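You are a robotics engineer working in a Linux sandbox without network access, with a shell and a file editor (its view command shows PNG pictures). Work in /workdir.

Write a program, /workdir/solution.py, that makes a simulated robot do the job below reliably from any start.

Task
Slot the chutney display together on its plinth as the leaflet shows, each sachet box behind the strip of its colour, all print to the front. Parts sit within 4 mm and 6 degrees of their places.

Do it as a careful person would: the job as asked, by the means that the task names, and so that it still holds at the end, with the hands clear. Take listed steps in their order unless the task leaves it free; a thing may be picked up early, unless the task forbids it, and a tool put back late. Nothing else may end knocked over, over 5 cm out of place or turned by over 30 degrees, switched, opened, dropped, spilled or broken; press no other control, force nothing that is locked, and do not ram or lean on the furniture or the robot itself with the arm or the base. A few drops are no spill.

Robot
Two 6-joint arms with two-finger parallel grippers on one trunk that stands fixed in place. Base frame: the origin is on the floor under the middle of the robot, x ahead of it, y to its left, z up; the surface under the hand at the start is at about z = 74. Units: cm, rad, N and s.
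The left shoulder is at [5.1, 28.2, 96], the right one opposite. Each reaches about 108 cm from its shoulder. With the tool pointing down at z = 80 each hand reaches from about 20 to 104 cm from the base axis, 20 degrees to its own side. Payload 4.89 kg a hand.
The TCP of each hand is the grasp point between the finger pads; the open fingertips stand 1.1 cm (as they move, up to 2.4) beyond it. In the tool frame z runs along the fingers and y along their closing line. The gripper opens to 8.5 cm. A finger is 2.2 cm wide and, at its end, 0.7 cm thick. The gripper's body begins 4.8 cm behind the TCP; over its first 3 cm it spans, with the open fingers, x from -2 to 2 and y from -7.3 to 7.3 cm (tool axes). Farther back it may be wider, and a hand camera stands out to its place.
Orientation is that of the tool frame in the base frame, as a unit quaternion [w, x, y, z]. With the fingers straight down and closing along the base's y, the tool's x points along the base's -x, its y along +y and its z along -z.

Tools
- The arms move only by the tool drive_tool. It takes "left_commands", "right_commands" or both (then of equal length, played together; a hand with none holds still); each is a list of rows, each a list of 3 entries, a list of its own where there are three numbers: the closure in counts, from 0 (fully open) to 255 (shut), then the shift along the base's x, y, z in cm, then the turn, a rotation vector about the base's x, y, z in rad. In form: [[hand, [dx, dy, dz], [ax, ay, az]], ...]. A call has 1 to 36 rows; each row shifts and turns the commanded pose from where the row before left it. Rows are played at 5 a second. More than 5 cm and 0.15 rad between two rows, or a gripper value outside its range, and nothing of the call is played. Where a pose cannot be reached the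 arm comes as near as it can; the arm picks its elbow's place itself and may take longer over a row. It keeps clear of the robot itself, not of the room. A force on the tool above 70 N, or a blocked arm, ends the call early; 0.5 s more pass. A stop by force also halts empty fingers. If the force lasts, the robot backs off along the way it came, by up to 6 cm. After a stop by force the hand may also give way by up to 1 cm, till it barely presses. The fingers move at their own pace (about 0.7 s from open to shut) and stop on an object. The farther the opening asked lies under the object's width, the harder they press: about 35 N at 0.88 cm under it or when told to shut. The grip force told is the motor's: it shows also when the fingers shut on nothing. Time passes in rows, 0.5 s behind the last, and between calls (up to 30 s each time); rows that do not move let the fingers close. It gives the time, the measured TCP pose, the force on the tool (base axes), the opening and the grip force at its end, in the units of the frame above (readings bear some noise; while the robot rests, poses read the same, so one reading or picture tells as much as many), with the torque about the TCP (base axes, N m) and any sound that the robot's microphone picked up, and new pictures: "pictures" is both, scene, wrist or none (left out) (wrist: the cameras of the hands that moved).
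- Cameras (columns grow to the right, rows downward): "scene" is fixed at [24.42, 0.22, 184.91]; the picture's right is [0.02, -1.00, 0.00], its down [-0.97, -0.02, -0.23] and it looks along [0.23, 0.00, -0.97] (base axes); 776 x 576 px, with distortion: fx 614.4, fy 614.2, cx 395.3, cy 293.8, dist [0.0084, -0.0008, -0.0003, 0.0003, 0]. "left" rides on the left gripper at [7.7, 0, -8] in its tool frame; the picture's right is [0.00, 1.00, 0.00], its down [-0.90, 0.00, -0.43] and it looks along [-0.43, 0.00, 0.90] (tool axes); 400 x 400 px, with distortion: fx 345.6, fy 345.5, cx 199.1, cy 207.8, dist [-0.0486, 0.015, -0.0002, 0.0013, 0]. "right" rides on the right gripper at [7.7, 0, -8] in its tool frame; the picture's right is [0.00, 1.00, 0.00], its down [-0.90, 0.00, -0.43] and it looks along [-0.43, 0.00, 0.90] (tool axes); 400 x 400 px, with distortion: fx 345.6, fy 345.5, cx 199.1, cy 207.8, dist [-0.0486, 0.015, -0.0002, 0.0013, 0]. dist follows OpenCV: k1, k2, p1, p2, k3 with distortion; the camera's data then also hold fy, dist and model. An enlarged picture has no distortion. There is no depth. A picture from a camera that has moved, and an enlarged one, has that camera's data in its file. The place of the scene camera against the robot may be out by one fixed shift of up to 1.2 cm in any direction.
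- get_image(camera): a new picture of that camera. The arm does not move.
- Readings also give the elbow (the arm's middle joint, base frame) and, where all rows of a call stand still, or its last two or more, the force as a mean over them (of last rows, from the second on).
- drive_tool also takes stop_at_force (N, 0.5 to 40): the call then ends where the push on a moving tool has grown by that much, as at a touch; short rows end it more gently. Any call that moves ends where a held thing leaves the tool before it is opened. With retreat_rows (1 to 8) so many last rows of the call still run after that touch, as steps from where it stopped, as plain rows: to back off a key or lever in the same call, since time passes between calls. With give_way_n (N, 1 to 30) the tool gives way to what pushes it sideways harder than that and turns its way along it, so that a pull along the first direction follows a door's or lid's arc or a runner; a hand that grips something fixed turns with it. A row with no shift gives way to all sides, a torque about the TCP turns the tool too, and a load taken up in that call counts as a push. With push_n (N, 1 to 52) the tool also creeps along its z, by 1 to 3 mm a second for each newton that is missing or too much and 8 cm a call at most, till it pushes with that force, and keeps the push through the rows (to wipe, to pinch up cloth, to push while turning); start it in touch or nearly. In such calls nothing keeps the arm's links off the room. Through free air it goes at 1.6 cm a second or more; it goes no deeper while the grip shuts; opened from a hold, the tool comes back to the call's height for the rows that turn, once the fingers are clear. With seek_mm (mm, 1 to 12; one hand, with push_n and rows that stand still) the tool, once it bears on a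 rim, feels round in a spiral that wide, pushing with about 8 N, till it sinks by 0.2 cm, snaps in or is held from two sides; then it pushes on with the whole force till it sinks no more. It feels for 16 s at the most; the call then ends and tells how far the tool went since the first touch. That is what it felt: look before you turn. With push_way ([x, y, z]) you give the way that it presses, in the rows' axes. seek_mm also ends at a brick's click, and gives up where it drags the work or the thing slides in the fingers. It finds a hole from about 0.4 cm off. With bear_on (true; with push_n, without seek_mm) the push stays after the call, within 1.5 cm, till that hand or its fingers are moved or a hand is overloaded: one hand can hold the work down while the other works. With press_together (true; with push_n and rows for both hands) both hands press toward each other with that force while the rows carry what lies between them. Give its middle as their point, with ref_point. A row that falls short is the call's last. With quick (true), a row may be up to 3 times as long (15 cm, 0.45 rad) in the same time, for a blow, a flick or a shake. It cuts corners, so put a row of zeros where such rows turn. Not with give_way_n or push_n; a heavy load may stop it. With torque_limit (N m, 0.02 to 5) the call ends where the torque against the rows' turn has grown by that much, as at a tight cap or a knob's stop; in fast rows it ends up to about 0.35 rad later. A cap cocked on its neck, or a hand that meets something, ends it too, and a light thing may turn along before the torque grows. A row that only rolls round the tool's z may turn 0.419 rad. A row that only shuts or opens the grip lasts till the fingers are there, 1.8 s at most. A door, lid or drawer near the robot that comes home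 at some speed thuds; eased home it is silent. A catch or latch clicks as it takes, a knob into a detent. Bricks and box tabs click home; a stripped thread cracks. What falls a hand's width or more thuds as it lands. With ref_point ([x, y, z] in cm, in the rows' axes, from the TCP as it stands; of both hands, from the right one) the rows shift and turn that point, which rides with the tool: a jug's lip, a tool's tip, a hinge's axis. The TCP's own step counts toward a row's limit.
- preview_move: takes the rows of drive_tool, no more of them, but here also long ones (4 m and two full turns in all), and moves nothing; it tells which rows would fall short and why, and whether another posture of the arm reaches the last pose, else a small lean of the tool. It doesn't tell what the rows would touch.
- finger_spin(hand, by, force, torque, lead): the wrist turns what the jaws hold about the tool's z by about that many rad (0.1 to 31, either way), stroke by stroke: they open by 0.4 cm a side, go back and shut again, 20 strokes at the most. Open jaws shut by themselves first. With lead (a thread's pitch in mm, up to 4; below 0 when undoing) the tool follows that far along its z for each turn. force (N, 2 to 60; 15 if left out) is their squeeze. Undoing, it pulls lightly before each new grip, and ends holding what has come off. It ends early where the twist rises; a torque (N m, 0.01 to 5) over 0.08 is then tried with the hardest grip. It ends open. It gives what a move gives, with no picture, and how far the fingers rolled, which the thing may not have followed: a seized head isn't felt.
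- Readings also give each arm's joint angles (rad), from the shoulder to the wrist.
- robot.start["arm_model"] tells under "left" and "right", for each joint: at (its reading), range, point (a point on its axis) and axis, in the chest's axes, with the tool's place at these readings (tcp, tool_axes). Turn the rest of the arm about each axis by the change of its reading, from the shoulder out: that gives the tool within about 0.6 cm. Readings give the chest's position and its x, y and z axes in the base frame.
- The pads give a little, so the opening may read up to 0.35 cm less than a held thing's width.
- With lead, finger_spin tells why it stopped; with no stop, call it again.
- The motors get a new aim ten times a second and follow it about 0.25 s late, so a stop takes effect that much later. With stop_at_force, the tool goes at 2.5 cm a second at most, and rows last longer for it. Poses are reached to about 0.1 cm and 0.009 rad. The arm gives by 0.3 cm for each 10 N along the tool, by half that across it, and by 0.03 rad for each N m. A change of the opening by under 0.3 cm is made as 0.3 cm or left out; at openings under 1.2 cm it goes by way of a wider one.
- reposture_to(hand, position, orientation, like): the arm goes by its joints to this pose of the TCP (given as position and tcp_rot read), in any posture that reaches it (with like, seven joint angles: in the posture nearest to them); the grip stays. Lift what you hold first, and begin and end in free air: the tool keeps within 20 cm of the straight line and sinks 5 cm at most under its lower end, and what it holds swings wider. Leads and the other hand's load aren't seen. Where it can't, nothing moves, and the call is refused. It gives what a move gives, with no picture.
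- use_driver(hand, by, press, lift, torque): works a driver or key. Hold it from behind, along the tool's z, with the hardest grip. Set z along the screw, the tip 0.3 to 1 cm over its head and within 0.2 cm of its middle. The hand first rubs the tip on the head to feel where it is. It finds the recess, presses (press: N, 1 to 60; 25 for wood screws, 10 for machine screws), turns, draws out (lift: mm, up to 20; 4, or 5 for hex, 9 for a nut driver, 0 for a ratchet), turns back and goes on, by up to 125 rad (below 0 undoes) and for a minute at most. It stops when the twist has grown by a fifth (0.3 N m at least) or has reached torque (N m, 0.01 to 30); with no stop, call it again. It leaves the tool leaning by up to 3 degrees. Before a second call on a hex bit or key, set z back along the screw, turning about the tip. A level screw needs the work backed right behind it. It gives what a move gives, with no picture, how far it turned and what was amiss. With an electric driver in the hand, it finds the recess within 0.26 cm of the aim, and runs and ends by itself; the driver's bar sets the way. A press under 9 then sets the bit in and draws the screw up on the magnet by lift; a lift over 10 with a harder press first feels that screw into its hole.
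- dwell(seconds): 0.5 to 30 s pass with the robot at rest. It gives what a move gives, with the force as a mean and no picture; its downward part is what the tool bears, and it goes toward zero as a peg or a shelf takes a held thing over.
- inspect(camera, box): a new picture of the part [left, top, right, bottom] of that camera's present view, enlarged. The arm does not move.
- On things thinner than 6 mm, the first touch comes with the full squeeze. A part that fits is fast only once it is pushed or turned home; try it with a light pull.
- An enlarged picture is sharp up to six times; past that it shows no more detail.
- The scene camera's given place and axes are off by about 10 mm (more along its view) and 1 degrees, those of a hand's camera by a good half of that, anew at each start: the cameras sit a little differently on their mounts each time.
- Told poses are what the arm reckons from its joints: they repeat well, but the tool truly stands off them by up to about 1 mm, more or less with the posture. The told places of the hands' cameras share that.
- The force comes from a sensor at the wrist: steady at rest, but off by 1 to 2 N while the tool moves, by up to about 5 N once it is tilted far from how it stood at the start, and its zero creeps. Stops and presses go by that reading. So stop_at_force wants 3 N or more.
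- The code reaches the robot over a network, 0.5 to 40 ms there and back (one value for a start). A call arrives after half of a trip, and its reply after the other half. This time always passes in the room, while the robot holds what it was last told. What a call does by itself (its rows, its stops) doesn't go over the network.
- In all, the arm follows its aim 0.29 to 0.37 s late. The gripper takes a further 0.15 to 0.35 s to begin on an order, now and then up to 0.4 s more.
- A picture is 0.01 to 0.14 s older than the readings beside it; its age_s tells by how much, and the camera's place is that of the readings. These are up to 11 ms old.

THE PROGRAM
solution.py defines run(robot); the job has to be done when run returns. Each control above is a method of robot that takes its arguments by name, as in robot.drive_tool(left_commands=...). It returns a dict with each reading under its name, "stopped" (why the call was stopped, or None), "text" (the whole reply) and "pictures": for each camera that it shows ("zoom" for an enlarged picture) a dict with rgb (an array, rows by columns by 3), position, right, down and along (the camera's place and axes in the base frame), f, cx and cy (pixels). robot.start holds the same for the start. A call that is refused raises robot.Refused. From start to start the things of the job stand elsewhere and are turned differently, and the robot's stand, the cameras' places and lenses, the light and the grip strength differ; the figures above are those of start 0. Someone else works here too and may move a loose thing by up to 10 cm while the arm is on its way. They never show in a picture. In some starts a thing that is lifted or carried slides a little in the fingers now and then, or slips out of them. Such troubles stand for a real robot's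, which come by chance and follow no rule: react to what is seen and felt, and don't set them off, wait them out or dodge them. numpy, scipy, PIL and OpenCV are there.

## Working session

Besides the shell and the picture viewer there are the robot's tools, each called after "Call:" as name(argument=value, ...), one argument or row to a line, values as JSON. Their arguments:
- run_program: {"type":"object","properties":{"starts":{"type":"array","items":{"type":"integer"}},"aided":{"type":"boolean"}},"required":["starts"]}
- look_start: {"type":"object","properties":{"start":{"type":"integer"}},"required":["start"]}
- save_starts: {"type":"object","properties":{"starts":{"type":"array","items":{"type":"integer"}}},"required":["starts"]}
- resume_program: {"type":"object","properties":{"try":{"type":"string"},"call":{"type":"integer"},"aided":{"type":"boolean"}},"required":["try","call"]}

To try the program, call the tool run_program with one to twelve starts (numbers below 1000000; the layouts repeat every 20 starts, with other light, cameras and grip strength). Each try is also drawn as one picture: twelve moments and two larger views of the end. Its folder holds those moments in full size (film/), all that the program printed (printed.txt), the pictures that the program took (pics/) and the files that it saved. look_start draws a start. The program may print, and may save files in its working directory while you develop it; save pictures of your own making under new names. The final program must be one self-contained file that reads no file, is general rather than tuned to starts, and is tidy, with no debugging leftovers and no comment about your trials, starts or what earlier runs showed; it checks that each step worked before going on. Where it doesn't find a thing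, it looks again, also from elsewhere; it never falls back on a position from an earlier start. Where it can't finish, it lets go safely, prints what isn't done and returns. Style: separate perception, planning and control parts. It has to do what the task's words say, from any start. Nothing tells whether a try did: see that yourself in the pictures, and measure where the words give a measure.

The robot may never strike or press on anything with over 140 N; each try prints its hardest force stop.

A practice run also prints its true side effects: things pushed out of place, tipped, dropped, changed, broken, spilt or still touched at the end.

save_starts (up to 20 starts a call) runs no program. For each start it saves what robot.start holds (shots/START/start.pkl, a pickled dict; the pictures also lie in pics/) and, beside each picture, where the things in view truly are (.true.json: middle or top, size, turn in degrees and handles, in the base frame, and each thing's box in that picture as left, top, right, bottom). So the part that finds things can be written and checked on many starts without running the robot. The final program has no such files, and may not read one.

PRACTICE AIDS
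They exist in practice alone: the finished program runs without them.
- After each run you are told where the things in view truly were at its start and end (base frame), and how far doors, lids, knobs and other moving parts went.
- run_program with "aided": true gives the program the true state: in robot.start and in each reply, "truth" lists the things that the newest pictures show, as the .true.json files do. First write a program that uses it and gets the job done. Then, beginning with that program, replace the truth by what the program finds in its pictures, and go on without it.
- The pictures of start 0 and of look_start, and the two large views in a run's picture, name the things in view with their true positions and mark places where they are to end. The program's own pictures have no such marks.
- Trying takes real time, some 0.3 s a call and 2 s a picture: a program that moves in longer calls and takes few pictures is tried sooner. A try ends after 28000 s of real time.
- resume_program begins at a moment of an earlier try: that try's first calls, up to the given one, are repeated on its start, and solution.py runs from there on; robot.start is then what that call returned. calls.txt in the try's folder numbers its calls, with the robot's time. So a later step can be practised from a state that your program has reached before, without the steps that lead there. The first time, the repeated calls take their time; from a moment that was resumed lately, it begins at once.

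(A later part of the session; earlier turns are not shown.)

```bash
cd /workdir && cat src/30_perception.py
```

```text
# ======================================================================================
# Perception
# ======================================================================================

# Ranges of hue (degrees) and saturation, once the table top is balanced to grey.
COLOURS = {
    "maroon": (-6, 18, 0.26, 0.56),
    "red": (-4, 14, 0.50, 1.1),
    "orange": (17, 30, 0.57, 1.1),
    "gold": (35, 52, 0.58, 1.1),
    "yellow": (43, 60, 0.66, 1.1),
    "green": (72, 155, 0.20, 1.1),
    "purple": (275, 345, 0.15, 1.1),
    "cream": (22, 62, 0.085, 0.27),
    "wood": (24, 44, 0.26, 0.58),
}
MIN_CONTRAST = 0.06
PIXEL_NOISE = 0.8


def table_tint(rgb):
    """The commonest nearly grey colour in a picture of the table."""
    pixels = rgb[::4, ::4].reshape(-1, 3) + 1.0
    pixels = pixels[(pixels.min(1) > 40) & (pixels.max(1) < 250)]
    chroma = np.log(pixels / pixels[:, [1]])
    middle = np.array([-0.05, 0.0, 0.1])
    for radius in (0.25, 0.15, 0.1, 0.07):
        distance = np.linalg.norm(chroma - middle, axis=1)
        middle = np.median(chroma[distance <= max(radius, np.percentile(distance, 5))], axis=0)
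    return np.exp(middle)


def colour_likeness(hsv, colour):
    hue_from, hue_to, sat_from, sat_to = COLOURS[colour]
    hue, saturation, value = cv2.split(hsv)
    hue_off = np.abs((hue - (hue_from + hue_to) / 2 + 180) % 360 - 180) - (hue_to - hue_from) / 2
    sat_off = np.maximum((sat_from - saturation) / (0.3 * sat_from), (saturation - sat_to) / 0.1)
    return np.clip(0.5 - hue_off / 8, 0, 1) * np.clip(0.5 - sat_off, 0, 1) * np.clip(value / 8 - 1, 0, 1)


def sample(image, pixels):
    """The image's values at an array (rows, columns, 2) of pixels."""
    pixels = pixels.astype(np.float32)
    return cv2.remap(image, pixels[..., 0], pixels[..., 1], cv2.INTER_CUBIC, borderMode=cv2.BORDER_REPLICATE)


def disc(radius):
    return cv2.getStructuringElement(cv2.MORPH_ELLIPSE, (2 * radius + 1,) * 2)


class Joint:
    """One link in a chain of poses. With a spread (3 shifts, 3 turns) a fit may change it."""

    def __init__(self, T, spread=None):
        self.T = T.copy()
        self.loosen(spread)

    def loosen(self, spread):
        """Takes the present value as what is expected, give or take the spread."""
        self.prior = self.T.copy()
        self.spread = None if spread is None else np.maximum(np.array(spread, float), 1e-5)


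def chain_pose(chain):
    T = np.eye(4)
    for joint in chain:
        T = T @ joint.T
    return T


class Body:
    """A shape of one colour at the end of a chain of poses. A holder may hide its foot."""

    def __init__(self, shape, colour, *chain, sunk=0.0):
        self.shape, self.colour, self.chain = shape, colour, chain
        self.exposed = shape.points[:, 2] > sunk if sunk else np.ones(len(shape.points), bool)

    @property
    def pose(self):
        return chain_pose(self.chain)

    @property
    def centre(self):
        return apply(self.pose, self.shape.centre)

    @property
    def corners(self):
        return apply(self.pose, self.shape.corners)


class View:
    """A picture of a hand camera. Its chain is the told pose and the error of the mount.

    The screens are the robot's own parts that may stand in the picture. Without a tint, the
    camera's colour cast is taken from the picture itself.
    """

    def __init__(self, picture, mount, screens=(), tint=None):
        self.focal = np.array([picture["f"], picture.get("fy", picture["f"])])
        self.middle = np.array([picture["cx"], picture["cy"]])
        self.lens = np.array([[self.focal[0], 0, self.middle[0]], [0, self.focal[1], self.middle[1]], [0, 0, 1]])
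        told = pose_from_axes(*(picture[key] for key in ("position", "right", "down", "along")))
        self.chain = (Joint(pose(told[:3, 3], turn_of(told))), mount)
        self.screens = list(screens)
        self.tint = table_tint(picture["rgb"]) if tint is None else tint
        image = cv2.GaussianBlur(picture["rgb"].astype(np.float32), (0, 0), 0.6) / np.float32(self.tint)
        self.size = np.array(image.shape[1::-1])
        if "dist" in picture:
            maps = cv2.initUndistortRectifyMap(self.lens, np.array(picture["dist"], float), None, self.lens,
                                               image.shape[1::-1], cv2.CV_32FC1)
            image = np.maximum(sample(image, np.dstack(maps)), 0)
        self.image = image
        self.hsv = cv2.cvtColor(cv2.GaussianBlur(image, (0, 0), 0.7), cv2.COLOR_RGB2HSV)
        self._likeness = {}

    @property
    def pose(self):
        return chain_pose(self.chain)

    @property
    def eye(self):
        return self.pose[:3, 3]

    def project(self, points):
        """Pixels of points in the base frame."""
        local = apply(inverse(self.pose), points)
        return self.middle + self.focal * local[..., :2] / np.maximum(local[..., 2:], 0.1)

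    def cast(self, pixels, height):
        """The points at this height that the pixels show."""
        rays = np.column_stack([(pixels - self.middle) / self.focal, np.ones(len(pixels))]) @ self.pose[:3, :3].T
        return self.eye + rays * (height - self.eye[2]) / np.minimum(rays[:, 2:], -0.05)

    def frames(self, pixels, margin=3):
        return np.all((pixels > margin) & (pixels < self.size - 1 - margin), axis=-1)

    def sees(self, points, bodies=()):
        """Which points are in the picture with neither a gripper nor one of the bodies before them."""
        seen = self.frames(self.project(points))
        for body in list(bodies) + self.screens:
            if seen.any():
                back = inverse(body.pose)
                seen[seen] = ~body.shape.hides(apply(back, points[seen]), apply(back, self.eye))
        return seen

    def likeness(self, colour):
        """How well each pixel fits the colour, from 0 to 1."""
        if colour not in self._likeness:
            self._likeness[colour] = colour_likeness(self.hsv, colour)
        return self._likeness[colour]


def facing_edges(shape, eye, focal, reach=0.5):
    """Which edge points face an eye given in the shape's frame, which are on the outline, and which show paint."""
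    to_eye = eye - shape.points
    distance = np.linalg.norm(to_eye, axis=1)
    to_eye /= distance[:, None]
    facing = (shape.normals * to_eye).sum(2)
    outline = facing.min(0) <= 0
    keep = (facing.max(0) > 0) & (np.abs((shape.tangents * to_eye).sum(1)) < 0.96)
    # A crease is left out where the outline lies within a search's reach of it, in pixels.
    keep &= outline | (facing.min(0) * shape.thickness * focal / distance > reach + 1)
    return keep, outline, shape.painted & np.any((facing > 0) & shape.paint(*shape.rims.T).T, axis=0)


class Matches:
    """A body's visible edge points in one view, each paired with an edge found in the picture."""

    STEP = 0.5

    def __init__(self, view, body, scene, reach):
        self.view, self.body = view, body
        shape, T = body.shape, body.pose
        points = apply(T, shape.points)
        keep, outline, painted = facing_edges(shape, apply(inverse(T), view.eye), view.focal[0], reach)
        keep &= body.exposed
        keep[keep] = view.sees(points[keep], [body] + [other for other in scene if other is not body])
        self.count = int(keep.sum())
        self.local = shape.points[keep]
        self.found = np.zeros(self.count, bool)
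        self.pixels = view.project(points[keep])
        along, outward = (view.project(apply(T, self.local + 0.05 * way[keep])) - self.pixels
                          for way in (shape.tangents, shape.normals.sum(0)))
        along /= np.maximum(np.linalg.norm(along, axis=1, keepdims=True), 1e-9)
        self.normals = along[:, ::-1] * (1, -1)
        self.normals[(self.normals * outward).sum(1) < 0] *= -1
        if self.count:
            self._find_edges(along, outline[keep, None], painted[keep, None], reach)

    def _find_edges(self, along, outline, painted, reach):
        offsets = np.arange(-reach - 1.5, reach + 1.6, self.STEP)
        line = self.pixels[:, None] + offsets[:, None] * self.normals[:, None]
        profile = np.mean([sample(self.view.image, line + k * along[:, None]) for k in (-1.2, 0, 1.2)], axis=0)
        change = profile[:, 4:] - profile[:, :-4]
        slope = np.linalg.norm(change, axis=2) / (profile.mean(axis=(1, 2))[:, None] + 30)
        before, peak, after = slope[:, :-2], slope[:, 1:-1], slope[:, 2:]
        offsets, line = offsets[3:-3], line[:, 3:-3]
        inside, outside = (np.clip(sample(self.view.likeness(self.body.colour), line + k * self.normals[:, None]), 0, 1)
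                           for k in (-2.2, 2.2))
        possible = ~painted | (np.where(outline, inside, np.maximum(inside, outside)) > 0.15)
        typical = np.where(outline, inside * (1 - outside), np.minimum(inside, outside))
        merit = peak / (peak + 0.2) * (0.5 + typical) * np.exp(-(offsets / reach) ** 2)
        merit *= possible & (peak >= before) & (peak > after) & (peak > MIN_CONTRAST)
        best = merit.argmax(1)
        at = np.arange(self.count), best
        self.found = merit[at] > 0
        bend = np.minimum(before[at] - 2 * peak[at] + after[at], -1e-9)
        offset = offsets[best] + self.STEP * np.clip((before[at] - after[at]) / (2 * bend), -0.5, 0.5)
        self.pixels = self.pixels + offset[:, None] * self.normals
        self.trust = np.where(self.found, peak[at] / (peak[at] + 0.1), 0)

    def misfit(self, points=None):
        """How many pixels each edge point lies off its edge."""
        points = apply(self.body.pose, self.local) if points is None else points
        return ((self.view.project(points) - self.pixels) * self.normals).sum(1)

    @property
    def hits(self):
        pixels_per_cm = self.view.focal[0] / np.linalg.norm(apply(self.body.pose, self.local) - self.view.eye, axis=1)
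        return int((self.found & (np.abs(self.misfit()) < np.maximum(1.2, 0.07 * pixels_per_cm))).sum())

    def equations(self, columns, scale):
        """Normal equations for the free joints, with outliers weighed down."""
        points = apply(self.body.pose, self.local)
        misfit = self.misfit(points)
        slope = np.column_stack([(self.misfit(points + 0.01 * e) - misfit) / 0.01 for e in np.eye(3)])
        J = np.zeros((self.count, 6 * len(columns)))
        for chain, sign in ((self.body.chain, 1), (self.view.chain, -1)):
            for k, joint in enumerate(chain):
                if joint in columns:
                    F = chain_pose(chain[:k + 1])
                    turning = np.cross(points - F[:3, 3], slope)
                    J[:, columns[joint]] += sign * np.hstack([slope @ F[:3, :3], turning @ F[:3, :3]])
        weight = self.trust / (1 + (misfit / scale) ** 2) ** 2 / PIXEL_NOISE ** 2
        return J.T @ (J * weight[:, None]), J.T @ (misfit * weight)


def fit(views, bodies, scene=(), reaches=(4, 3, 2, 2), only=None):
    """Moves all free joints, or only the one, so that the bodies' edges lie on those in the views.

    Each round looks for edges within its reach, in pixels. The scene holds further bodies that
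    may hide them. Returns the last round's matches.
    """
    chains = [thing.chain for thing in list(views) + list(bodies)]
    free = dict.fromkeys(joint for chain in chains for joint in chain
                         if joint.spread is not None and only in (None, joint))
    columns = {joint: slice(6 * k, 6 * k + 6) for k, joint in enumerate(free)}
    scene = list(dict.fromkeys(list(bodies) + list(scene)))
    for reach in reaches:
        matches = [Matches(view, body, scene, reach) for view in views for body in bodies]
        for _ in range(3 if free else 0):
            H = np.diag(np.concatenate([joint.spread ** -2 for joint in free]))
            g = H @ np.concatenate([difference(joint.prior, joint.T) for joint in free])
            for match in matches:
                if match.count:
                    dH, dg = match.equations(columns, 0.6 * reach)
                    H, g = H + dH, g + dg
            step = -np.linalg.solve(H, g)
            for joint, column in columns.items():
                joint.T = joint.T @ pose(*step[column].reshape(2, 3))
    return matches


def support(matches, *bodies, view=None):
    """The share of the bodies' visible edge points that lie on edges, and their number."""
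    own = [match for match in matches if match.body in bodies and view in (None, match.view)]
    hits = sum(match.hits for match in own)
    return hits / max(1, sum(match.count for match in own)), hits


def follow_slide(views, body, scene):
    """Fits a body that may have slid or turned on the second joint of its chain. The first view shows it best."""
    joint, start = body.chain[1], body.chain[1].T
    results = []
    for turn in (None, 0, 0.2, -0.2, 0.45, -0.45):
        joint.T = start @ pose(turn=(0, turn or 0, 0))
        if turn is not None:
            fit(views[:1], [body], scene, (22, 16, 12, 9), only=joint)
            fit(views, [body], scene, (14, 10), only=joint)
        matches = fit(views, [body], scene, (7, 5, 3, 2), only=joint)
        results.append((support(matches, body)[0], joint.T))
        if results[-1][0] > 0.85:
            break
    if len(results) > 1: log("   hypotheses", np.array([r[0] for r in results]))  #DEV
    joint.T = max(results, key=lambda result: result[0])[1]


def fit_with_display(views, body, display, scene):
    """Fits the display and a body by it, first each alone and then both together."""
    fit(views, display, scene + [body], (7, 5, 3))
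    follow_slide(views, body, scene)
    return fit(views, display + [body], scene, (4, 3, 2, 2))


def edge_maps(view, colour, slack):
    """For 8 directions, how near each pixel is to an edge of that direction beside the colour."""
    image = np.log(cv2.GaussianBlur(view.image, (0, 0), 0.8) + 25)
    gx, gy = (cv2.Sobel(image, cv2.CV_32F, *order) / 8 for order in ((1, 0), (0, 1)))
    xx, yy, xy = (gx * gx).sum(2), (gy * gy).sum(2), (gx * gy).sum(2)
    direction = np.arctan2(2 * xy, xx - yy) / 2
    strength = np.clip(np.sqrt(xx + yy) / 0.05 - 0.3, 0, 1) * cv2.dilate(view.likeness(colour), disc(3))
    maps = []
    for k in range(8):
        response = cv2.GaussianBlur(strength * np.cos(direction - k * np.pi / 8) ** 12, (0, 0), 1.0)
        graded = (cv2.dilate(response, disc(slack)) + cv2.dilate(response, disc(slack // 2))) / 2
        maps.append(np.pad(graded, 1))
    return np.array(maps, np.float32)


def candidates(view, pattern, slack=5, count=8):
    """Likely poses of a body that lies like the pattern, anywhere and turned any way."""
    shape, colour, rest = pattern.shape, pattern.colour, pattern.pose
    anchor = apply(rest, shape.anchor)
    mask = cv2.morphologyEx((view.likeness(colour) > 0.4).astype(np.uint8), cv2.MORPH_OPEN, disc(1))
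    spots = view.cast(np.argwhere(cv2.dilate(mask, disc(2))[::2, ::2])[:, ::-1] * 2.0, anchor[2])
    pitch = 0.12 * slack
    spots = np.unique(np.round(spots[:, :2] / pitch), axis=0) * pitch
    spots = spots[np.linalg.norm(spots - view.eye[:2], axis=1) < 55]
    maps = edge_maps(view, colour, slack)
    camera = view.lens @ inverse(view.pose)[:3]
    tiles = np.floor(spots / 10)
    found = []
    for tile in np.unique(tiles, axis=0):
        group = spots[(tiles == tile).all(1)]
        middle = group.mean(0)
        moves = ((group - middle) @ camera[:, :2].T).astype(np.float32)
        for yaw in np.arange(-np.pi, np.pi, 0.014 * slack):
            T = upright(*middle, 0, yaw) @ shifted(rest, (-anchor[0], -anchor[1], 0))
            keep = facing_edges(shape, apply(inverse(T), view.eye), view.focal[0])[0]
            keep = np.flatnonzero(keep & shape.painted & pattern.exposed)
            keep = keep[np.linspace(0, len(keep) - 1, 60).astype(int)]
            points = apply(T, shape.points[keep])
            along = view.project(points + 0.05 * shape.tangents[keep] @ T[:3, :3].T) - view.project(points)
            bins = np.round(np.arctan2(-along[:, 0], along[:, 1]) * 8 / np.pi).astype(int) % 8
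            rays = moves[:, None] + (points @ camera[:, :3].T + camera[:, 3]).astype(np.float32)
            pixels = np.clip(rays[..., :2] / np.maximum(rays[..., 2:], 1) + 1.5, 0, view.size + 1).astype(int)
            scores = maps[bins, pixels[..., 1], pixels[..., 0]].mean(1)
            for best in np.argsort(-scores)[:3]:
                found.append((scores[best], shifted(T, (*(group[best] - middle), 0))))
    poses = []
    for score, T in sorted(found, key=lambda entry: -entry[0]):
        if score < 0.2 or len(poses) == count:
            break
        if not any(same_spot(shape, T, other, 1.2) for other in poses):
            poses.append(T)
    return poses


def same_spot(shape, first, second, margin):
    """Whether the shape fills the same room at both poses, whichever way round."""
    a, b = apply(first, shape.corners), apply(second, shape.corners)
    if shape is RIB:
        return np.linalg.norm(a - b, axis=1).max() < margin
    return np.linalg.norm(a[:, None] - b, axis=2).min(1).max() < margin


def coverage(view, body, scene, paint=None):
    """The share of the body's visible painted surface near its edges that has its colour."""
    shape = body.shape
    facing = ((apply(inverse(body.pose), view.eye) - shape.rims) * shape.normals).sum(2) > 0
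    points = apply(body.pose, shape.rims[facing & (paint or shape.paint)(*shape.rims.T).T & body.exposed])
    points = points[view.sees(points, set(scene) | {body})]
    if not len(points):
        return 0.0
    return float(np.mean(sample(cv2.dilate(view.likeness(body.colour), disc(1)), view.project(points)[None]) > 0.3))


def print_share(view, body, scene):
    """The share of print on the long face that the view sees, and whether that is the face towards -y.

    None where the view shows too little of either face.
    """
    x0, x1, z0, z1 = body.shape.print_area
    eye = apply(inverse(body.pose), view.eye) - (0, 0, (z0 + z1) / 2)
    front = eye[1] < 0
    face = body.shape.prisms[0]
    x, z = np.meshgrid(np.linspace(x0, x1, 90), np.linspace(z0, z1, 14))
    y = face.lower[1] if front else face.upper[1]
    points = apply(body.pose, np.column_stack([x.ravel(), np.full(x.size, y), z.ravel()]))
    seen = view.sees(points, scene)
    if abs(eye[1]) < 0.22 * np.linalg.norm(eye) or seen.mean() < 0.4:
        return None
    colours = np.log(np.maximum(sample(view.image, view.project(points[seen])[None])[0], 0) + 10)
    chroma = colours - colours.mean(1, keepdims=True)
    plain = np.median(chroma, axis=0)
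    odd = np.linalg.norm(chroma - plain, axis=1) > 0.05 + 0.3 * np.linalg.norm(plain)
    return float(odd.mean()), front


def lies_loose(shape):
    """How far a first guess at the pose of a part that stands somewhere may be out."""
    lean = 0.002 if shape in (TREAD, BOX) else 0.04 if shape is FLAG else 0.02
    return [1.0, 1.0, 0.08, lean, 0.02 if shape is FLAG else 0.002, 0.1]


def confirmed(views, matches, body, scene):
    """Whether each view bears the fitted body out by its edges and its colour."""
    for view in views:
        share, hits = support(matches, body, view=view)
        if share < 0.6 or hits < 15 or coverage(view, body, scene) < 0.72:
            return False
    return True


def well_shown(view, body):
    """Whether most of the body is in the picture, and more of it than an edge."""
    shape = body.shape
    eye = unit(apply(inverse(body.pose), view.eye) - shape.centre)
    size = shape.upper - shape.lower
    breadth = np.abs(eye) @ (size.prod() / size) / size.max()
    return breadth > 1.2 and view.sees(apply(body.pose, shape.points[shape.painted])).mean() > 0.75


def stored(part, T):
    """A loose body of this part's sort in its holder."""
    return Body(part.kind.shape, part.colour, Joint(T, lies_loose(part.kind.shape)), sunk=part.kind.sunk)


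def held(part, tool, in_hand):
    """The part as a body between the pads, where it may slide and swing."""
    slide = (0.5, 0.015, 0.5, 0.03 if part.kind is TREADS else 0.006, 0.05, 0.005)
    shape = part.kind.shape
    if shape is BOX:
        shape = SQUEEZED_BOX if abs(in_hand[1, 1]) > 0.5 else FLATTENED_BOX
    return Body(shape, part.colour, Joint(tool), Joint(np.eye(4), slide), Joint(in_hand))


def next_slots(part, table, scene):
    """The poses in which a board would stand beside the known ones, either way round."""
    boards = [body for body in scene if {body.shape, part.kind.shape} <= {RIB, STRIP, HEADER}]
    return [upright(*apply(board.pose, (0, y, 0))[:2], table + part.kind.rest, yaw_of(board.pose) + turn)
            for board, y, turn in itertools.product(boards, (-STAND_PITCH, STAND_PITCH), (0, np.pi))]


def find(view, wanted, table, scene):
    """The bodies that the view shows and that are not in the scene yet, the clearest first.

    wanted lists parts, each with how many of its sort there are at the most.
    """
    guesses = {stored(part, T): most for part, most in wanted for T in next_slots(part, table, scene)
               + candidates(view, stored(part, upright(0, 0, table + part.kind.rest)), count=8 * most)}
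    found, rating = [], {}
    while True:
        known = list(scene) + found
        for guess in list(guesses):
            if guess not in rating:
                matches = fit([view], [guess], known, (7, 5, 3, 2))
                share, hits = support(matches, guess)
                good = hits > 35 and well_shown(view, guess) and confirmed([view], matches, guess, known)
                rating[guess] = share * (1 - 10 / hits) if good else 0
            alike = sum(other.shape is guess.shape and other.colour == guess.colour for other in found)
            if alike >= guesses[guess] or any(overlaps(guess, other) for other in known):
                del guesses[guess]
        best = max(guesses, key=rating.get, default=None)
        if best is None or rating[best] < 0.68:
            return found
        found.append(best)
        rating = {guess: rating[guess] for guess in guesses if np.linalg.norm(guess.centre - best.centre) > 20}


def overlaps(first, second):
    """Whether two bodies claim the same room."""
    if np.linalg.norm(first.centre - second.centre) > first.shape.radius + second.shape.radius:
        return False
    points = apply(inverse(second.pose) @ first.pose, first.shape.points)
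    return np.mean(second.shape.distance(points) < 0.6) > 0.15


def face_plinth_forward(views, plinth):
    """Turns the plinth's pose round if its flag hole shows at the opposite corner."""
    holes = np.array([[apply(plinth.pose @ turn, (FLAG_HOLE[0] + dx, FLAG_HOLE[1], PLINTH_TOP - 0.1))
                       for dx in (0, -2.2)] for turn in (np.eye(4), HALF_TURN)])
    darkening = np.zeros(2)
    for view in views:
        brightness = sample(view.hsv[..., 2], view.project(holes))
        darkening += view.sees(holes[:, 0]) * (1 - brightness[:, 0] / np.maximum(brightness[:, 1], 1))
    log("   hole", darkening)  #DEV
    if darkening[1] > darkening[0]:
        plinth.chain[0].T = plinth.pose @ HALF_TURN


def calibrate(views, mount, plinth):
    """Fits a camera's mount and the plinth to views from all round, the last of them from close by.

    Returns whether they agree.
    """
    mount.loosen([0.8, 0.8, 1.5, 0.02, 0.02, 0.02])
    plinth.chain[0].loosen([2, 2, 0.5, 0.0005, 0.0005, 0.1])
    fit(views[:-1], [plinth], reaches=(30, 24, 18, 14, 10, 8, 6, 4, 3))
    for view in views:
        view.chain[0].loosen([0.04] * 3 + [0.0008] * 3)
    matches = fit(views, [plinth], reaches=(8, 5, 3, 2, 2))
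    dump("calibrate", views[-1:], matches); log("   support", ["%.2f/%d" % support(matches, plinth, view=v) for v in views], [pose6(inverse(v.chain[0].prior) @ v.chain[0].T)[:19] for v in views])  #DEV
    agreed = all(support(matches, plinth, view=view)[0] > 0.65 for view in views)
    mount.loosen(None)
    face_plinth_forward(views, plinth)
    return agreed


def find_plinth(view, table):
    """The plinth as a camera that is not calibrated yet shows it, or None."""
    rated = []
    for T in candidates(view, Body(PLINTH, "maroon", Joint(upright(0, 0, table))), slack=9, count=4):
        guess = Body(PLINTH, "maroon", Joint(T, [2, 2, 2, 0.02, 0.02, 0.1]))
        share, hits = support(fit([view], [guess], reaches=(16, 12, 8, 5, 3, 2)), guess)
        if share > 0.7 and hits > 150:
            rated.append((share * hits, guess.pose))
    if not rated:
        return None
    T = max(rated, key=lambda entry: entry[0])[1]
    return Body(PLINTH, "maroon", Joint(upright(*T[:2, 3], table, yaw_of(T))))


def follow_display(view, display):
    """Moves the display, plinth first, to where the view shows it. Returns whether it does show it."""
    joint = display[0].chain[0]
    rated = [(0.7, False, joint.T)]
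    for T in candidates(view, display[0], slack=9, count=6):
        joint.T = T if T[:3, 0] @ rated[0][2][:3, 0] > 0 else T @ HALF_TURN
        joint.loosen([2, 2, 0.05, 0.0005, 0.0005, 0.1])
        share, hits = support(fit([view], display, reaches=(16, 12, 8, 5, 3, 2), only=joint), *display)
        rated.append((share * (hits > 150), True, joint.T))
    _, found, joint.T = max(rated, key=lambda entry: entry[0])
    return found


def refit(views, bodies, scene, reaches):
    """Measures loose bodies anew. Returns those that the views bear out; the others keep their poses."""
    for body in bodies:
        body.chain[0].loosen(lies_loose(body.shape))
    matches = fit(views, bodies, scene, reaches)
    dump("refit", views, matches); log("   support", ["%.2f/%d/%.2f" % (*support(matches, b, view=v), coverage(v, b, scene)) for b in bodies for v in views])  #DEV
    found = [body for body in bodies if confirmed(views, matches, body, scene)]
    for body in bodies:
        if body not in found:
            body.chain[0].T = body.chain[0].prior
    return found


def face_print_forward(view, body, scene):
    """Turns the body's pose round if its print is on the face towards +y. Returns whether it could tell."""
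    seen = print_share(view, body, scene)
    log("   print", seen)  #DEV
    if seen is None:
        return False
    share, front = seen
    if (share > 0.04) != front and body.shape is not FLAG:
        body.chain[0].T = body.pose @ HALF_TURN
    return True


def sits(body, place):
    """Whether the body is at the place, well within what the job allows.

    The flag goes by its foot. A squeezed box shows its height less well than the rest.
    """
    shape, T = body.shape, inverse(place) @ body.pose
    height = 0.6 if shape is SQUEEZED_BOX else 0.28
    foot = shape.points[shape.points[:, 2] < 0.01]
    middle = foot.mean(0) if shape is FLAG else shape.centre
    return (np.linalg.norm((apply(T, middle) - middle)[:2]) < 0.3
            and np.abs(apply(T, foot)[:, 2]).max() < height and np.linalg.norm(turn_of(T)) < np.radians(4))
```

```bash
cd /workdir && cat src/35_fallen.py src/40_planning.py
```

```text
# ---- Parts that have fallen ----

ANY_PLAY = (0.6, 0.6, 0.6, 0.06, 0.06, 0.06)


def unexplained(view, colour, scene, table):
    """For each pixel: 1 where it has the colour and no known body accounts for that, -1 where it lacks it."""
    mask = cv2.morphologyEx((view.likeness(colour) > 0.4).astype(np.uint8), cv2.MORPH_CLOSE, disc(3))
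    known = np.zeros_like(mask)
    alike = [body for body in scene if body.colour == colour]
    known[rows, columns] = ~view.sees(view.cast(np.column_stack([columns, rows]), table), alike)
    return np.where(mask, 1.0 - cv2.dilate(known, disc(2)), -1.0).astype(np.float32)


class Silhouettes:
    """Rates poses of a part near a spot by how much unexplained colour they cover in some views."""

    SPAN = (56, 56, 26)  # of the room that is searched, in cells of 1 cm

    def __init__(self, views, part, scene, spot):
        self.views, self.shape = views, part.kind.shape
        self.rng = np.random.default_rng(0)
        self.corner = spot - np.array(self.SPAN) * (0.5, 0.5, 0)
        self.cells = self.corner + np.indices(self.SPAN).reshape(3, -1).T + 0.5
        self.visible = [view.sees(self.cells, scene) for view in views]
        self.worth = [unexplained(view, part.colour, scene, spot[2]) for view in views]
        solid = self.shape.prisms[0]
        self.middle = (solid.lower + solid.upper) / 2
        points, areas = np.array(list(solid.patches(0.7 if self.shape is FLAG else 1.2))).transpose(1, 0, 2)
        coloured = self.shape.coat(*points.T) if self.shape.coat else slice(None)
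        self.points, self.areas = points[coloured], areas[coloured]

    def _worth_at(self, k, points):
        pixels = np.clip(self.views[k].project(points) + 0.5, 0, self.views[k].size - 1).astype(int)
        return self.worth[k][pixels[..., 1], pixels[..., 0]]

    def likely_cells(self):
        """The cells that show the colour in the most views."""
        votes = sum(visible * self._worth_at(k, self.cells) for k, visible in enumerate(self.visible))
        return self.cells[votes >= min(votes.max(), 0.7 * len(self.views))]

    def rate(self, middles, turns):
        """Scores poses, each given by the middle of the coloured solid and a rotation."""
        back = turns.as_matrix().transpose(0, 2, 1)
        points = middles[:, None] + (self.points - self.middle) @ back
        cells = np.ravel_multi_index((points - self.corner).astype(int).T, self.SPAN, mode="clip").T
        scores = 0
        for k, view in enumerate(self.views):
            eyes = np.einsum("nij,nj->ni", back, view.eye - middles)
            facing = eyes @ self.areas.T - ((self.points - self.middle) * self.areas).sum(1)
            worth = np.where(self.visible[k][cells], self._worth_at(k, points), -0.05)
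            scores += (np.maximum(facing, 0) * worth).sum(1) / np.linalg.norm(eyes, axis=1) ** 3
        lowest = middles[:, 2] + ((self.shape.corners - self.middle) @ back)[..., 2].min(1)
        return scores - 0.01 * np.maximum(self.corner[2] - 0.7 - lowest, 0)

    def score(self, T):
        return self.rate(apply(T, [self.middle]), Rotation.from_matrix([T[:3, :3]]))[0]

    def improve(self, turns, sway):
        """The best poses that come of these rotations, put at likely cells and changed at random.

        sway tells how freely they turn about their three axes.
        """
        brood = 30
        middles = self.rng.choice(self.likely_cells(), len(turns))
        scores = self.rate(middles, turns)
        for keep, step in zip([40] * 4 + [16] * 6 + [6] * 12, np.geomspace(2.0, 0.1, 22)):
            parents = np.repeat(np.argsort(-scores)[:keep], brood)
            noise = self.rng.normal(0, step, (len(parents), 6)) * (self.rng.random((len(parents), 6)) < 0.5)
            noise[::brood] = 0
            middles = middles[parents] + noise[:, :3]
            turns = turns[parents] * Rotation.from_rotvec(noise[:, 3:] * sway)
            scores = self.rate(middles, turns)
            best = scores.reshape(keep, brood).argmax(1) + brood * np.arange(keep)
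            middles, turns, scores = middles[best], turns[best], scores[best]
        log("   silhouettes", 1000 * np.sort(scores)[::-1])  #DEV
        return [pose(middles[k], turns[k].as_rotvec()) @ pose(-self.middle) for k in np.argsort(-scores)]

    def search(self, last):
        """Up to three likely poses: one that is tipped no more than the last known one, and two that lie any way."""
        count = 2000
        alike = (Rotation.from_rotvec(self.rng.normal(0, (0.03, 0.03, 0.2), (count, 3)))
                 * Rotation.from_matrix(last[:3, :3]))
        toppled = alike * Rotation.from_rotvec(self.rng.uniform(-2, 2, (count, 1)) * (1, 0, 0))
        tumbled = Rotation.from_quat(self.rng.normal(size=(count, 4)))
        poses = self.improve(alike, 0.02)[:1]
        for T in self.improve(Rotation.concatenate([toppled, tumbled]), (0.2, 0.1, 0.1)):
            if len(poses) < 3 and not any(same_spot(self.shape, T, other, 1.5) for other in poses):
                poses.append(T)
        return poses


def twins(shape):
    """The turns of a shape that leave the silhouette of its coloured solid about the same."""
    if shape is RIB:
        return [np.eye(4)]
    solid = shape.prisms[0]
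    middle = (solid.lower + solid.upper) / 2
    count = 12 if shape is FLAG else 2
    return [pose(middle, (0, 2 * np.pi * k / count, 0)) @ flip @ pose(-middle)
            for k in range(count) for flip in (np.eye(4), HALF_TURN)]


def print_agrees(views, body, scene):
    """From 1, where the views show print on the body's front only, to -1, where they show it on its back."""
    if body.shape.print_area is None or body.shape is FLAG:
        return 0
    seen = [print_share(view, body, scene) for view in views]
    votes = [1 if (share > 0.04) == front else -1 for share, front in filter(None, seen)]
    return np.mean(votes) if votes else 0


def levelled(body, levels):
    """The body laid flat on the face that is nearly at the bottom, and on the nearest of these levels if one is near."""
    T, shape = body.pose, body.shape
    axis = np.abs(T[2, :3]).argmax()
    middle = body.centre
    T = pose(middle, np.cross(T[:3, axis] * np.sign(T[2, axis]), UP)) @ pose(-middle) @ T
    drop = min(np.array(levels) - apply(T, shape.corners)[:, 2].min(), key=abs)
    play = np.r_[ANY_PLAY[:3], np.where(np.arange(3) == axis, ANY_PLAY[3:], 0.002)]
    if abs(drop) < 0.35:
        T, play[axis] = raised(T, drop), 0.01
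    return Body(shape, body.colour, Joint(T, play))


def locate(views, part, last, scene, spot):
    """The body of a part that lies any way up near a spot on the table, or None. last is its last known pose."""
    shape, silhouettes = part.kind.shape, Silhouettes(views, part, scene, spot)
    poses = silhouettes.search(last)
    fullest = max(0.002, *map(silhouettes.score, poses))

    def evidence(guess, reaches):
        matches = fit(views, [guess], scene, reaches)
        return sum(2 * match.hits - match.count for match in matches), support(matches, guess)[0]

    guesses = [Body(shape, part.colour, Joint(T @ twin, ANY_PLAY)) for T in poses for twin in twins(shape)
               if silhouettes.score(T @ twin) > 0.2 * fullest]
    guesses = sorted(guesses, key=lambda guess: evidence(guess, (12, 8)), reverse=True)[:8]
    rated = []
    for free in guesses:
        free.chain[0].loosen(ANY_PLAY)
        for level in (False, True):
            guess = levelled(free, spot[2] + np.array([0, TREADS.rest, STAND_TOP, PLINTH_TOP])) if level else free
            weight, share = evidence(guess, (7, 5, 3, 2))
            cover = silhouettes.score(guess.pose) / fullest
            turned = np.linalg.norm(difference(last, guess.pose)[3:])
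            log("      guess %.2f/%d cover %.2f print %.1f turned %.1f" % (share, weight, cover, print_agrees(views, guess, scene), turned), guess.centre, level)  #DEV
            if share > 0.57 and weight > 50 and cover > 0.3:
                likelihood = 0.5 + 0.5 * cover + 0.2 * print_agrees(views, guess, scene) + 0.25 * level - 0.08 * turned
                rated.append((weight * likelihood, guess))
    if not rated:
        return None
    return max(rated, key=lambda entry: entry[0])[1]


def patches_of(view, colour, scene, table):
    """The spots on the table where the view shows a patch of the colour that no known body accounts for."""
    mask = (unexplained(view, colour, scene, table) > 0.5).astype(np.uint8)
    _, _, stats, middles = cv2.connectedComponentsWithStats(cv2.morphologyEx(mask, cv2.MORPH_OPEN, disc(2)))
    spots = view.cast(middles[1:], table)
    areas = stats[1:, cv2.CC_STAT_AREA] * (np.linalg.norm(spots - view.eye, axis=1) / view.focal[0]) ** 2
    return list(spots[areas > 8])


def stand_round(slot, table, offset=0.0):
    """The stand that has its middle this far from a board's slot."""
    T = upright(*slot[:2, 3], table, yaw_of(slot)) @ pose((0, offset, 0))
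    return Body(STAND, "wood", Joint(T, (0.5, 0.5, 0.01, 0.001, 0.001, 0.03)))


def full_stand(bodies, table):
    """The stand while all the boards among the bodies are still in it, or None."""
    boards = [body for body in bodies if body.shape in (RIB, STRIP, HEADER)]
    if len(boards) != len(STAND_SLOTS):
        return None
    middle = np.mean([board.centre for board in boards], axis=0)
    return stand_round(min(boards, key=lambda board: np.linalg.norm((board.centre - middle)[:2])).pose, table)


def find_stand(views, slot, cover, last, table, scene):
    """The stand, from the pose of a board in any one of its slots; the last known one where the views do not show it.

    cover is the colour of a part that may lie on it.
    """
    guesses = [stand_round(slot, table, offset) for offset in STAND_SLOTS]
    top = np.array([point for point, area in STAND.prisms[0].patches(1.0) if area[2] > 0])
    shares = np.array([0.05 * bool(last and np.linalg.norm(guess.centre - last.centre) < 2) for guess in guesses])
    for (k, guess), view in itertools.product(enumerate(guesses), views):
        points = apply(guess.pose, top)
        wood = sample(np.maximum(view.likeness("wood"), 0.4 * view.likeness(cover)), view.project(points)[None])[0]
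        shares[k] += np.mean(view.sees(points, scene) * (wood - 0.35)) / len(views)
    log("   stand", shares)  #DEV
    stand = guesses[shares.argmax()]
    fit(views, [stand], scene, (8, 5, 3, 2))
    return stand if shares.max() > 0.08 else last


# ======================================================================================
# Planning
# ======================================================================================

FULLY_OPEN = 8.53
POINTING_DOWN = pose(turn=(0, np.pi, 0))
CAMERA_PLACE = np.array([7.7, 0.0, -8.0])
CAMERA_SLANT = np.radians(25.5)  # between the camera's line of sight and the fingers
CAMERA = Shape([block((6.3, 10.5), (-2.0, 2.0), (-12.0, -6.8))], spacing=1.0)
WRIST_RADIUS = 6.5
HOVER = 1.5  # a part is lined up this far over where it first touches the display
MOST_SLIDE = 3.5  # of a part in the fingers
MOST_HEADING, MOST_TILT = np.radians(160), np.radians(56)
DRIVE_STEP = np.array([0.1, 0.1, 0.1, np.radians(0.5)])  # of x, y, z and heading


def finger_reach(opening):
    """How far the fingertips stand beyond the TCP."""
    return np.interp(opening, (3.5, 4.6, 5.8, FULLY_OPEN), (2.4, 2.25, 2.0, 1.2))


@functools.lru_cache(maxsize=None)
def gripper_shape(opening):
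    """The gripper in the tool frame."""
    pad, tip = opening / 2, finger_reach(opening)
    knuckle, level = min(6.4 + 0.3 * pad, 7.2), -6.0 - 0.6 * pad
    finger = np.array([(pad, tip), (pad + 0.65, tip), (pad + 0.7, tip - 0.55), (pad + 1.3, tip - 0.7),
                       (pad + 1.3, tip - 3.6), (pad, tip - 3.6)])
    link = np.array([(pad, tip - 3.6), (pad + 1.3, tip - 3.6), (pad + 3.0, tip - 4.3), (knuckle, level),
                     (knuckle, level - 0.8), (3.5, -9.5), (0.4, -8.0)])
    prisms = [Prism(outline * (side, 1), 0, -half, half)
              for outline, half in ((finger, 1.1), (link, 1.95)) for side in (1, -1)]
    return Shape(prisms + [block((-2, 2), (-3, 3), (-7.5, -4.8)), block((-3.8, 3.8), (-4.3, 4.3), (-26, -7.5))])


def hand_shapes(opening):
    return gripper_shape(round(opening, 1)), CAMERA


def hand_points(opening):
    return np.vstack([shape.points for shape in hand_shapes(opening)])


def backed(T, distance):
    """The tool pose drawn back along the fingers."""
    return T @ pose((0, 0, -distance))


def reach_ahead(tool, opening):
    """The greatest x that the hand or the wrist behind it comes to."""
    return max(apply(tool, hand_points(opening))[:, 0].max(), backed(tool, 30)[0, 3] + WRIST_RADIUS)


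def tool_pose(position, heading=0.0, tilt=(0.0, 0.0)):
    """The tool pointing down with its camera looking along the heading, then tilted about a level axis."""
    return pose(position, (*tilt, 0)) @ upright(0, 0, 0, heading) @ POINTING_DOWN


def tool_angles(T):
    """The heading and the tilt of a tool pose, as one array."""
    axis = np.cross(-UP, T[:3, 2])
    tilt = axis / max(np.linalg.norm(axis), 1e-9) * np.arccos(np.clip(-T[2, 2], -1, 1))
    return np.r_[yaw_of(pose(turn=-tilt) @ T @ POINTING_DOWN), tilt[:2]]


def workable(T):
    """Whether the wrist is well within its range at this tool pose."""
    heading, *tilt = tool_angles(T)
    return abs(heading) < MOST_HEADING and np.linalg.norm(tilt) < MOST_TILT


def viewpoint(target, heading, slant, distance, floor):
    """The tool pose whose camera looks at the target, slanted from the vertical along the heading.

    It stands farther off than the distance where the fingers would else be lower than the floor.
    """
    across = np.array([np.sin(heading), -np.cos(heading)])
    T = tool_pose((0, 0, 0), heading, across * (slant - CAMERA_SLANT))
    sight = np.array([np.sin(slant) * np.cos(heading), np.sin(slant) * np.sin(heading), -np.cos(slant)])
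    from_camera = -T[:3, :3] @ CAMERA_PLACE
    distance = max(distance, (floor + 2 - target[2] - from_camera[2]) / np.cos(slant))
    return shifted(T, target - distance * sight + from_camera)


def inspection_poses(body, floor):
    """Tool poses that show a part's top and one of its long faces, best first."""
    heading = wrap(2 * yaw_of(body.pose) + np.pi) / 2
    choices = ((0, 22), (0, 16), (0, -20), (40, 25), (-40, 25), (90, 10), (-90, 10))
    return [viewpoint(body.centre, heading + np.radians(turn), np.radians(slant), 34, floor) for turn, slant in choices]


def watching_poses(side, part, place, plinth_yaw, floor):
    """Tool poses from which the arm on this side sees a part go into its place, best first."""
    target = apply(place, part.kind.shape.centre * (1, 1, 0.6)) + 0.5 * part.kind.entry * UP
    slant = np.radians(58 if part.kind in (HEADERS, FLAGS) else 50)
    angles = (72, 85, 95) if part.kind is RIBS else (48, 60, 72, 85)
    return [viewpoint(target, plinth_yaw + np.pi / 2 - side * np.radians(angle), slant - steeper, distance, floor)
            for distance, steeper in ((42, 0), (48, 0), (38, 0.2)) for angle in angles]


def by_corner(shape, depth, play):
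    """The poses, relative to its seat, by which a board goes into a groove hardly longer than itself.

    It goes in by one corner, well inside the groove, is slid up to the groove's end and only then is levelled.
    """
    corner, end = np.array([shape.lower[0], 0, 0]), -0.15 - play
    stages = ((0.25 + play, HOVER, 2.5), (0.25 + play, 0.5, 2.5), (0.25 + play, -0.55, 2.5), (end, -0.55, 2.5),
              (end, -0.55, 0), (0, -0.1 - depth, 0))
    return [pose(corner + (x, 0, depth + z), (0, -np.radians(tip), 0)) @ pose(-corner) for x, z, tip in stages]


def way_in(kind):
    """The poses, relative to its place, by which a part goes in: from where it hovers to just below its seat.

    A tread comes down well in front of the next step and is then moved back.
    """
    if kind is RIBS:
        return by_corner(RIB, kind.entry, 0.0)
    front = -0.6 if kind is TREADS else 0
    return [pose((0, y, z)) for y, z in ((front, kind.entry + HOVER), (0, kind.entry + 0.5), (0, -0.1))]


def way_home(kind):
    """The same for the holder in which the part came."""
    if kind in (STRIPS, HEADERS):
        return by_corner(kind.shape, STAND_TOP - kind.rest, 0.1)
    return [pose((0, 0, z)) for z in (kind.sunk + HOVER, kind.sunk + 0.5, 0)]


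def nearest_first(bodies, spot):
    return sorted(bodies, key=lambda body: np.linalg.norm(body.centre - spot))


def highest_near(start, end, radius, obstacles):
    """The highest point of the obstacles within a radius of a level path."""
    way = end[:2] - start[:2]
    highest = -np.inf
    for body in obstacles:
        points = apply(body.pose, body.shape.points)
        share = np.clip((points[:, :2] - start[:2]) @ way / max(way @ way, 1e-9), 0, 1)
        near = np.linalg.norm(points[:, :2] - start[:2] - share[:, None] * way, axis=1) < radius
        highest = points[near, 2].max(initial=highest)
    return highest


def route(start, goal, height):
    """Poses that lead up to the height, across at no less than that, and down to the goal."""
    return [raised(T, max(height - T[2, 3], 0)) for T in (start, goal)] + [goal]


def up_and_over(start, goal):
    """The route that makes its level move at the height of its higher end."""
    return route(start, goal, max(start[2, 3], goal[2, 3]))


def whole_steps(start, goal):
    """The tool pose nearest to the goal whose position and heading lie whole steps of the drive from the start's."""
    a, b = (np.r_[T[:3, 3], tool_angles(T)] for T in (start, goal))
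    b[:4] = a[:4] + np.round((b - a)[:4] / DRIVE_STEP) * DRIVE_STEP
    return tool_pose(b[:3], b[3], b[4:])


def steps_between(start, goal, pace, turn):
    """Tool poses from start to goal, at most `pace` and `turn` apart; the heading never passes the wrist's limit."""
    a, b = (np.r_[T[:3, 3], tool_angles(T)] for T in (start, goal))
    count = int(np.ceil(max(np.linalg.norm((b - a)[:3]) / pace, np.linalg.norm((b - a)[3:]) / turn) - 1e-6))
    return [tool_pose(p[:3], p[3], p[4:]) for p in np.linspace(a, b, count + 1)[1:]]


def swept(points, start, goal):
    """Where points given in the tool frame lie, from the TCP, while the tool turns from one pose to the other."""
    return np.vstack([points @ T[:3, :3].T for T in [start, goal] + steps_between(start, goal, np.inf, 0.3)])


class Relief:
    """How high a carried part has to stay over each square centimetre of the table.

    Within the hull of the given ground, only the bodies stand higher than a box, unless their list is not
    complete. Beyond it, things are taken to rise steeply.
    """

    ORIGIN, SIZE = np.array([0, -100]), np.array([150, 200])
    LEAST, UNKNOWN = 7.5, 22.0

    def __init__(self, table, ground, bodies, complete):
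        beyond = np.ones(self.SIZE, np.uint8)
        cv2.fillConvexPoly(beyond, cv2.convexHull(np.column_stack(self._cells(ground)[::-1])), 0)
        least = self.LEAST if complete else self.UNKNOWN
        rise = np.minimum(least + 1.5 * cv2.distanceTransform(beyond, cv2.DIST_L2, 3), self.UNKNOWN)
        points = np.vstack([apply(body.pose, body.shape.points) for body in bodies])
        tops = np.zeros(self.SIZE)
        np.maximum.at(tops, self._cells(points), points[:, 2])
        self.heights = np.maximum(table + rise, cv2.dilate(tops, disc(3)) + MOST_SLIDE)

    def _cells(self, points):
        return tuple(np.clip(points[:, :2] - self.ORIGIN, 0, self.SIZE - 1).astype(np.int32).T)

    def route(self, start, goal, points):
        """The lowest way from one tool pose to over the other that rises only once. The points ride with the tool."""
        poses = [start] + steps_between(start, goal, 2.5, 0.11)
        clouds = [apply(T, points) - T[2, 3] * UP for T in poses]
        needed = np.array([(self.heights[self._cells(cloud)] - cloud[:, 2]).max() for cloud in clouds])
        needed = np.r_[start[2, 3], needed, goal[2, 3]]
        needed = np.max([needed[:-2], needed[1:-1], needed[2:]], axis=0)
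        levels = np.minimum(np.maximum.accumulate(needed), np.maximum.accumulate(needed[::-1])[::-1])
        return [raised(T, level - T[2, 3]) for T, level in zip(poses, levels)]
```

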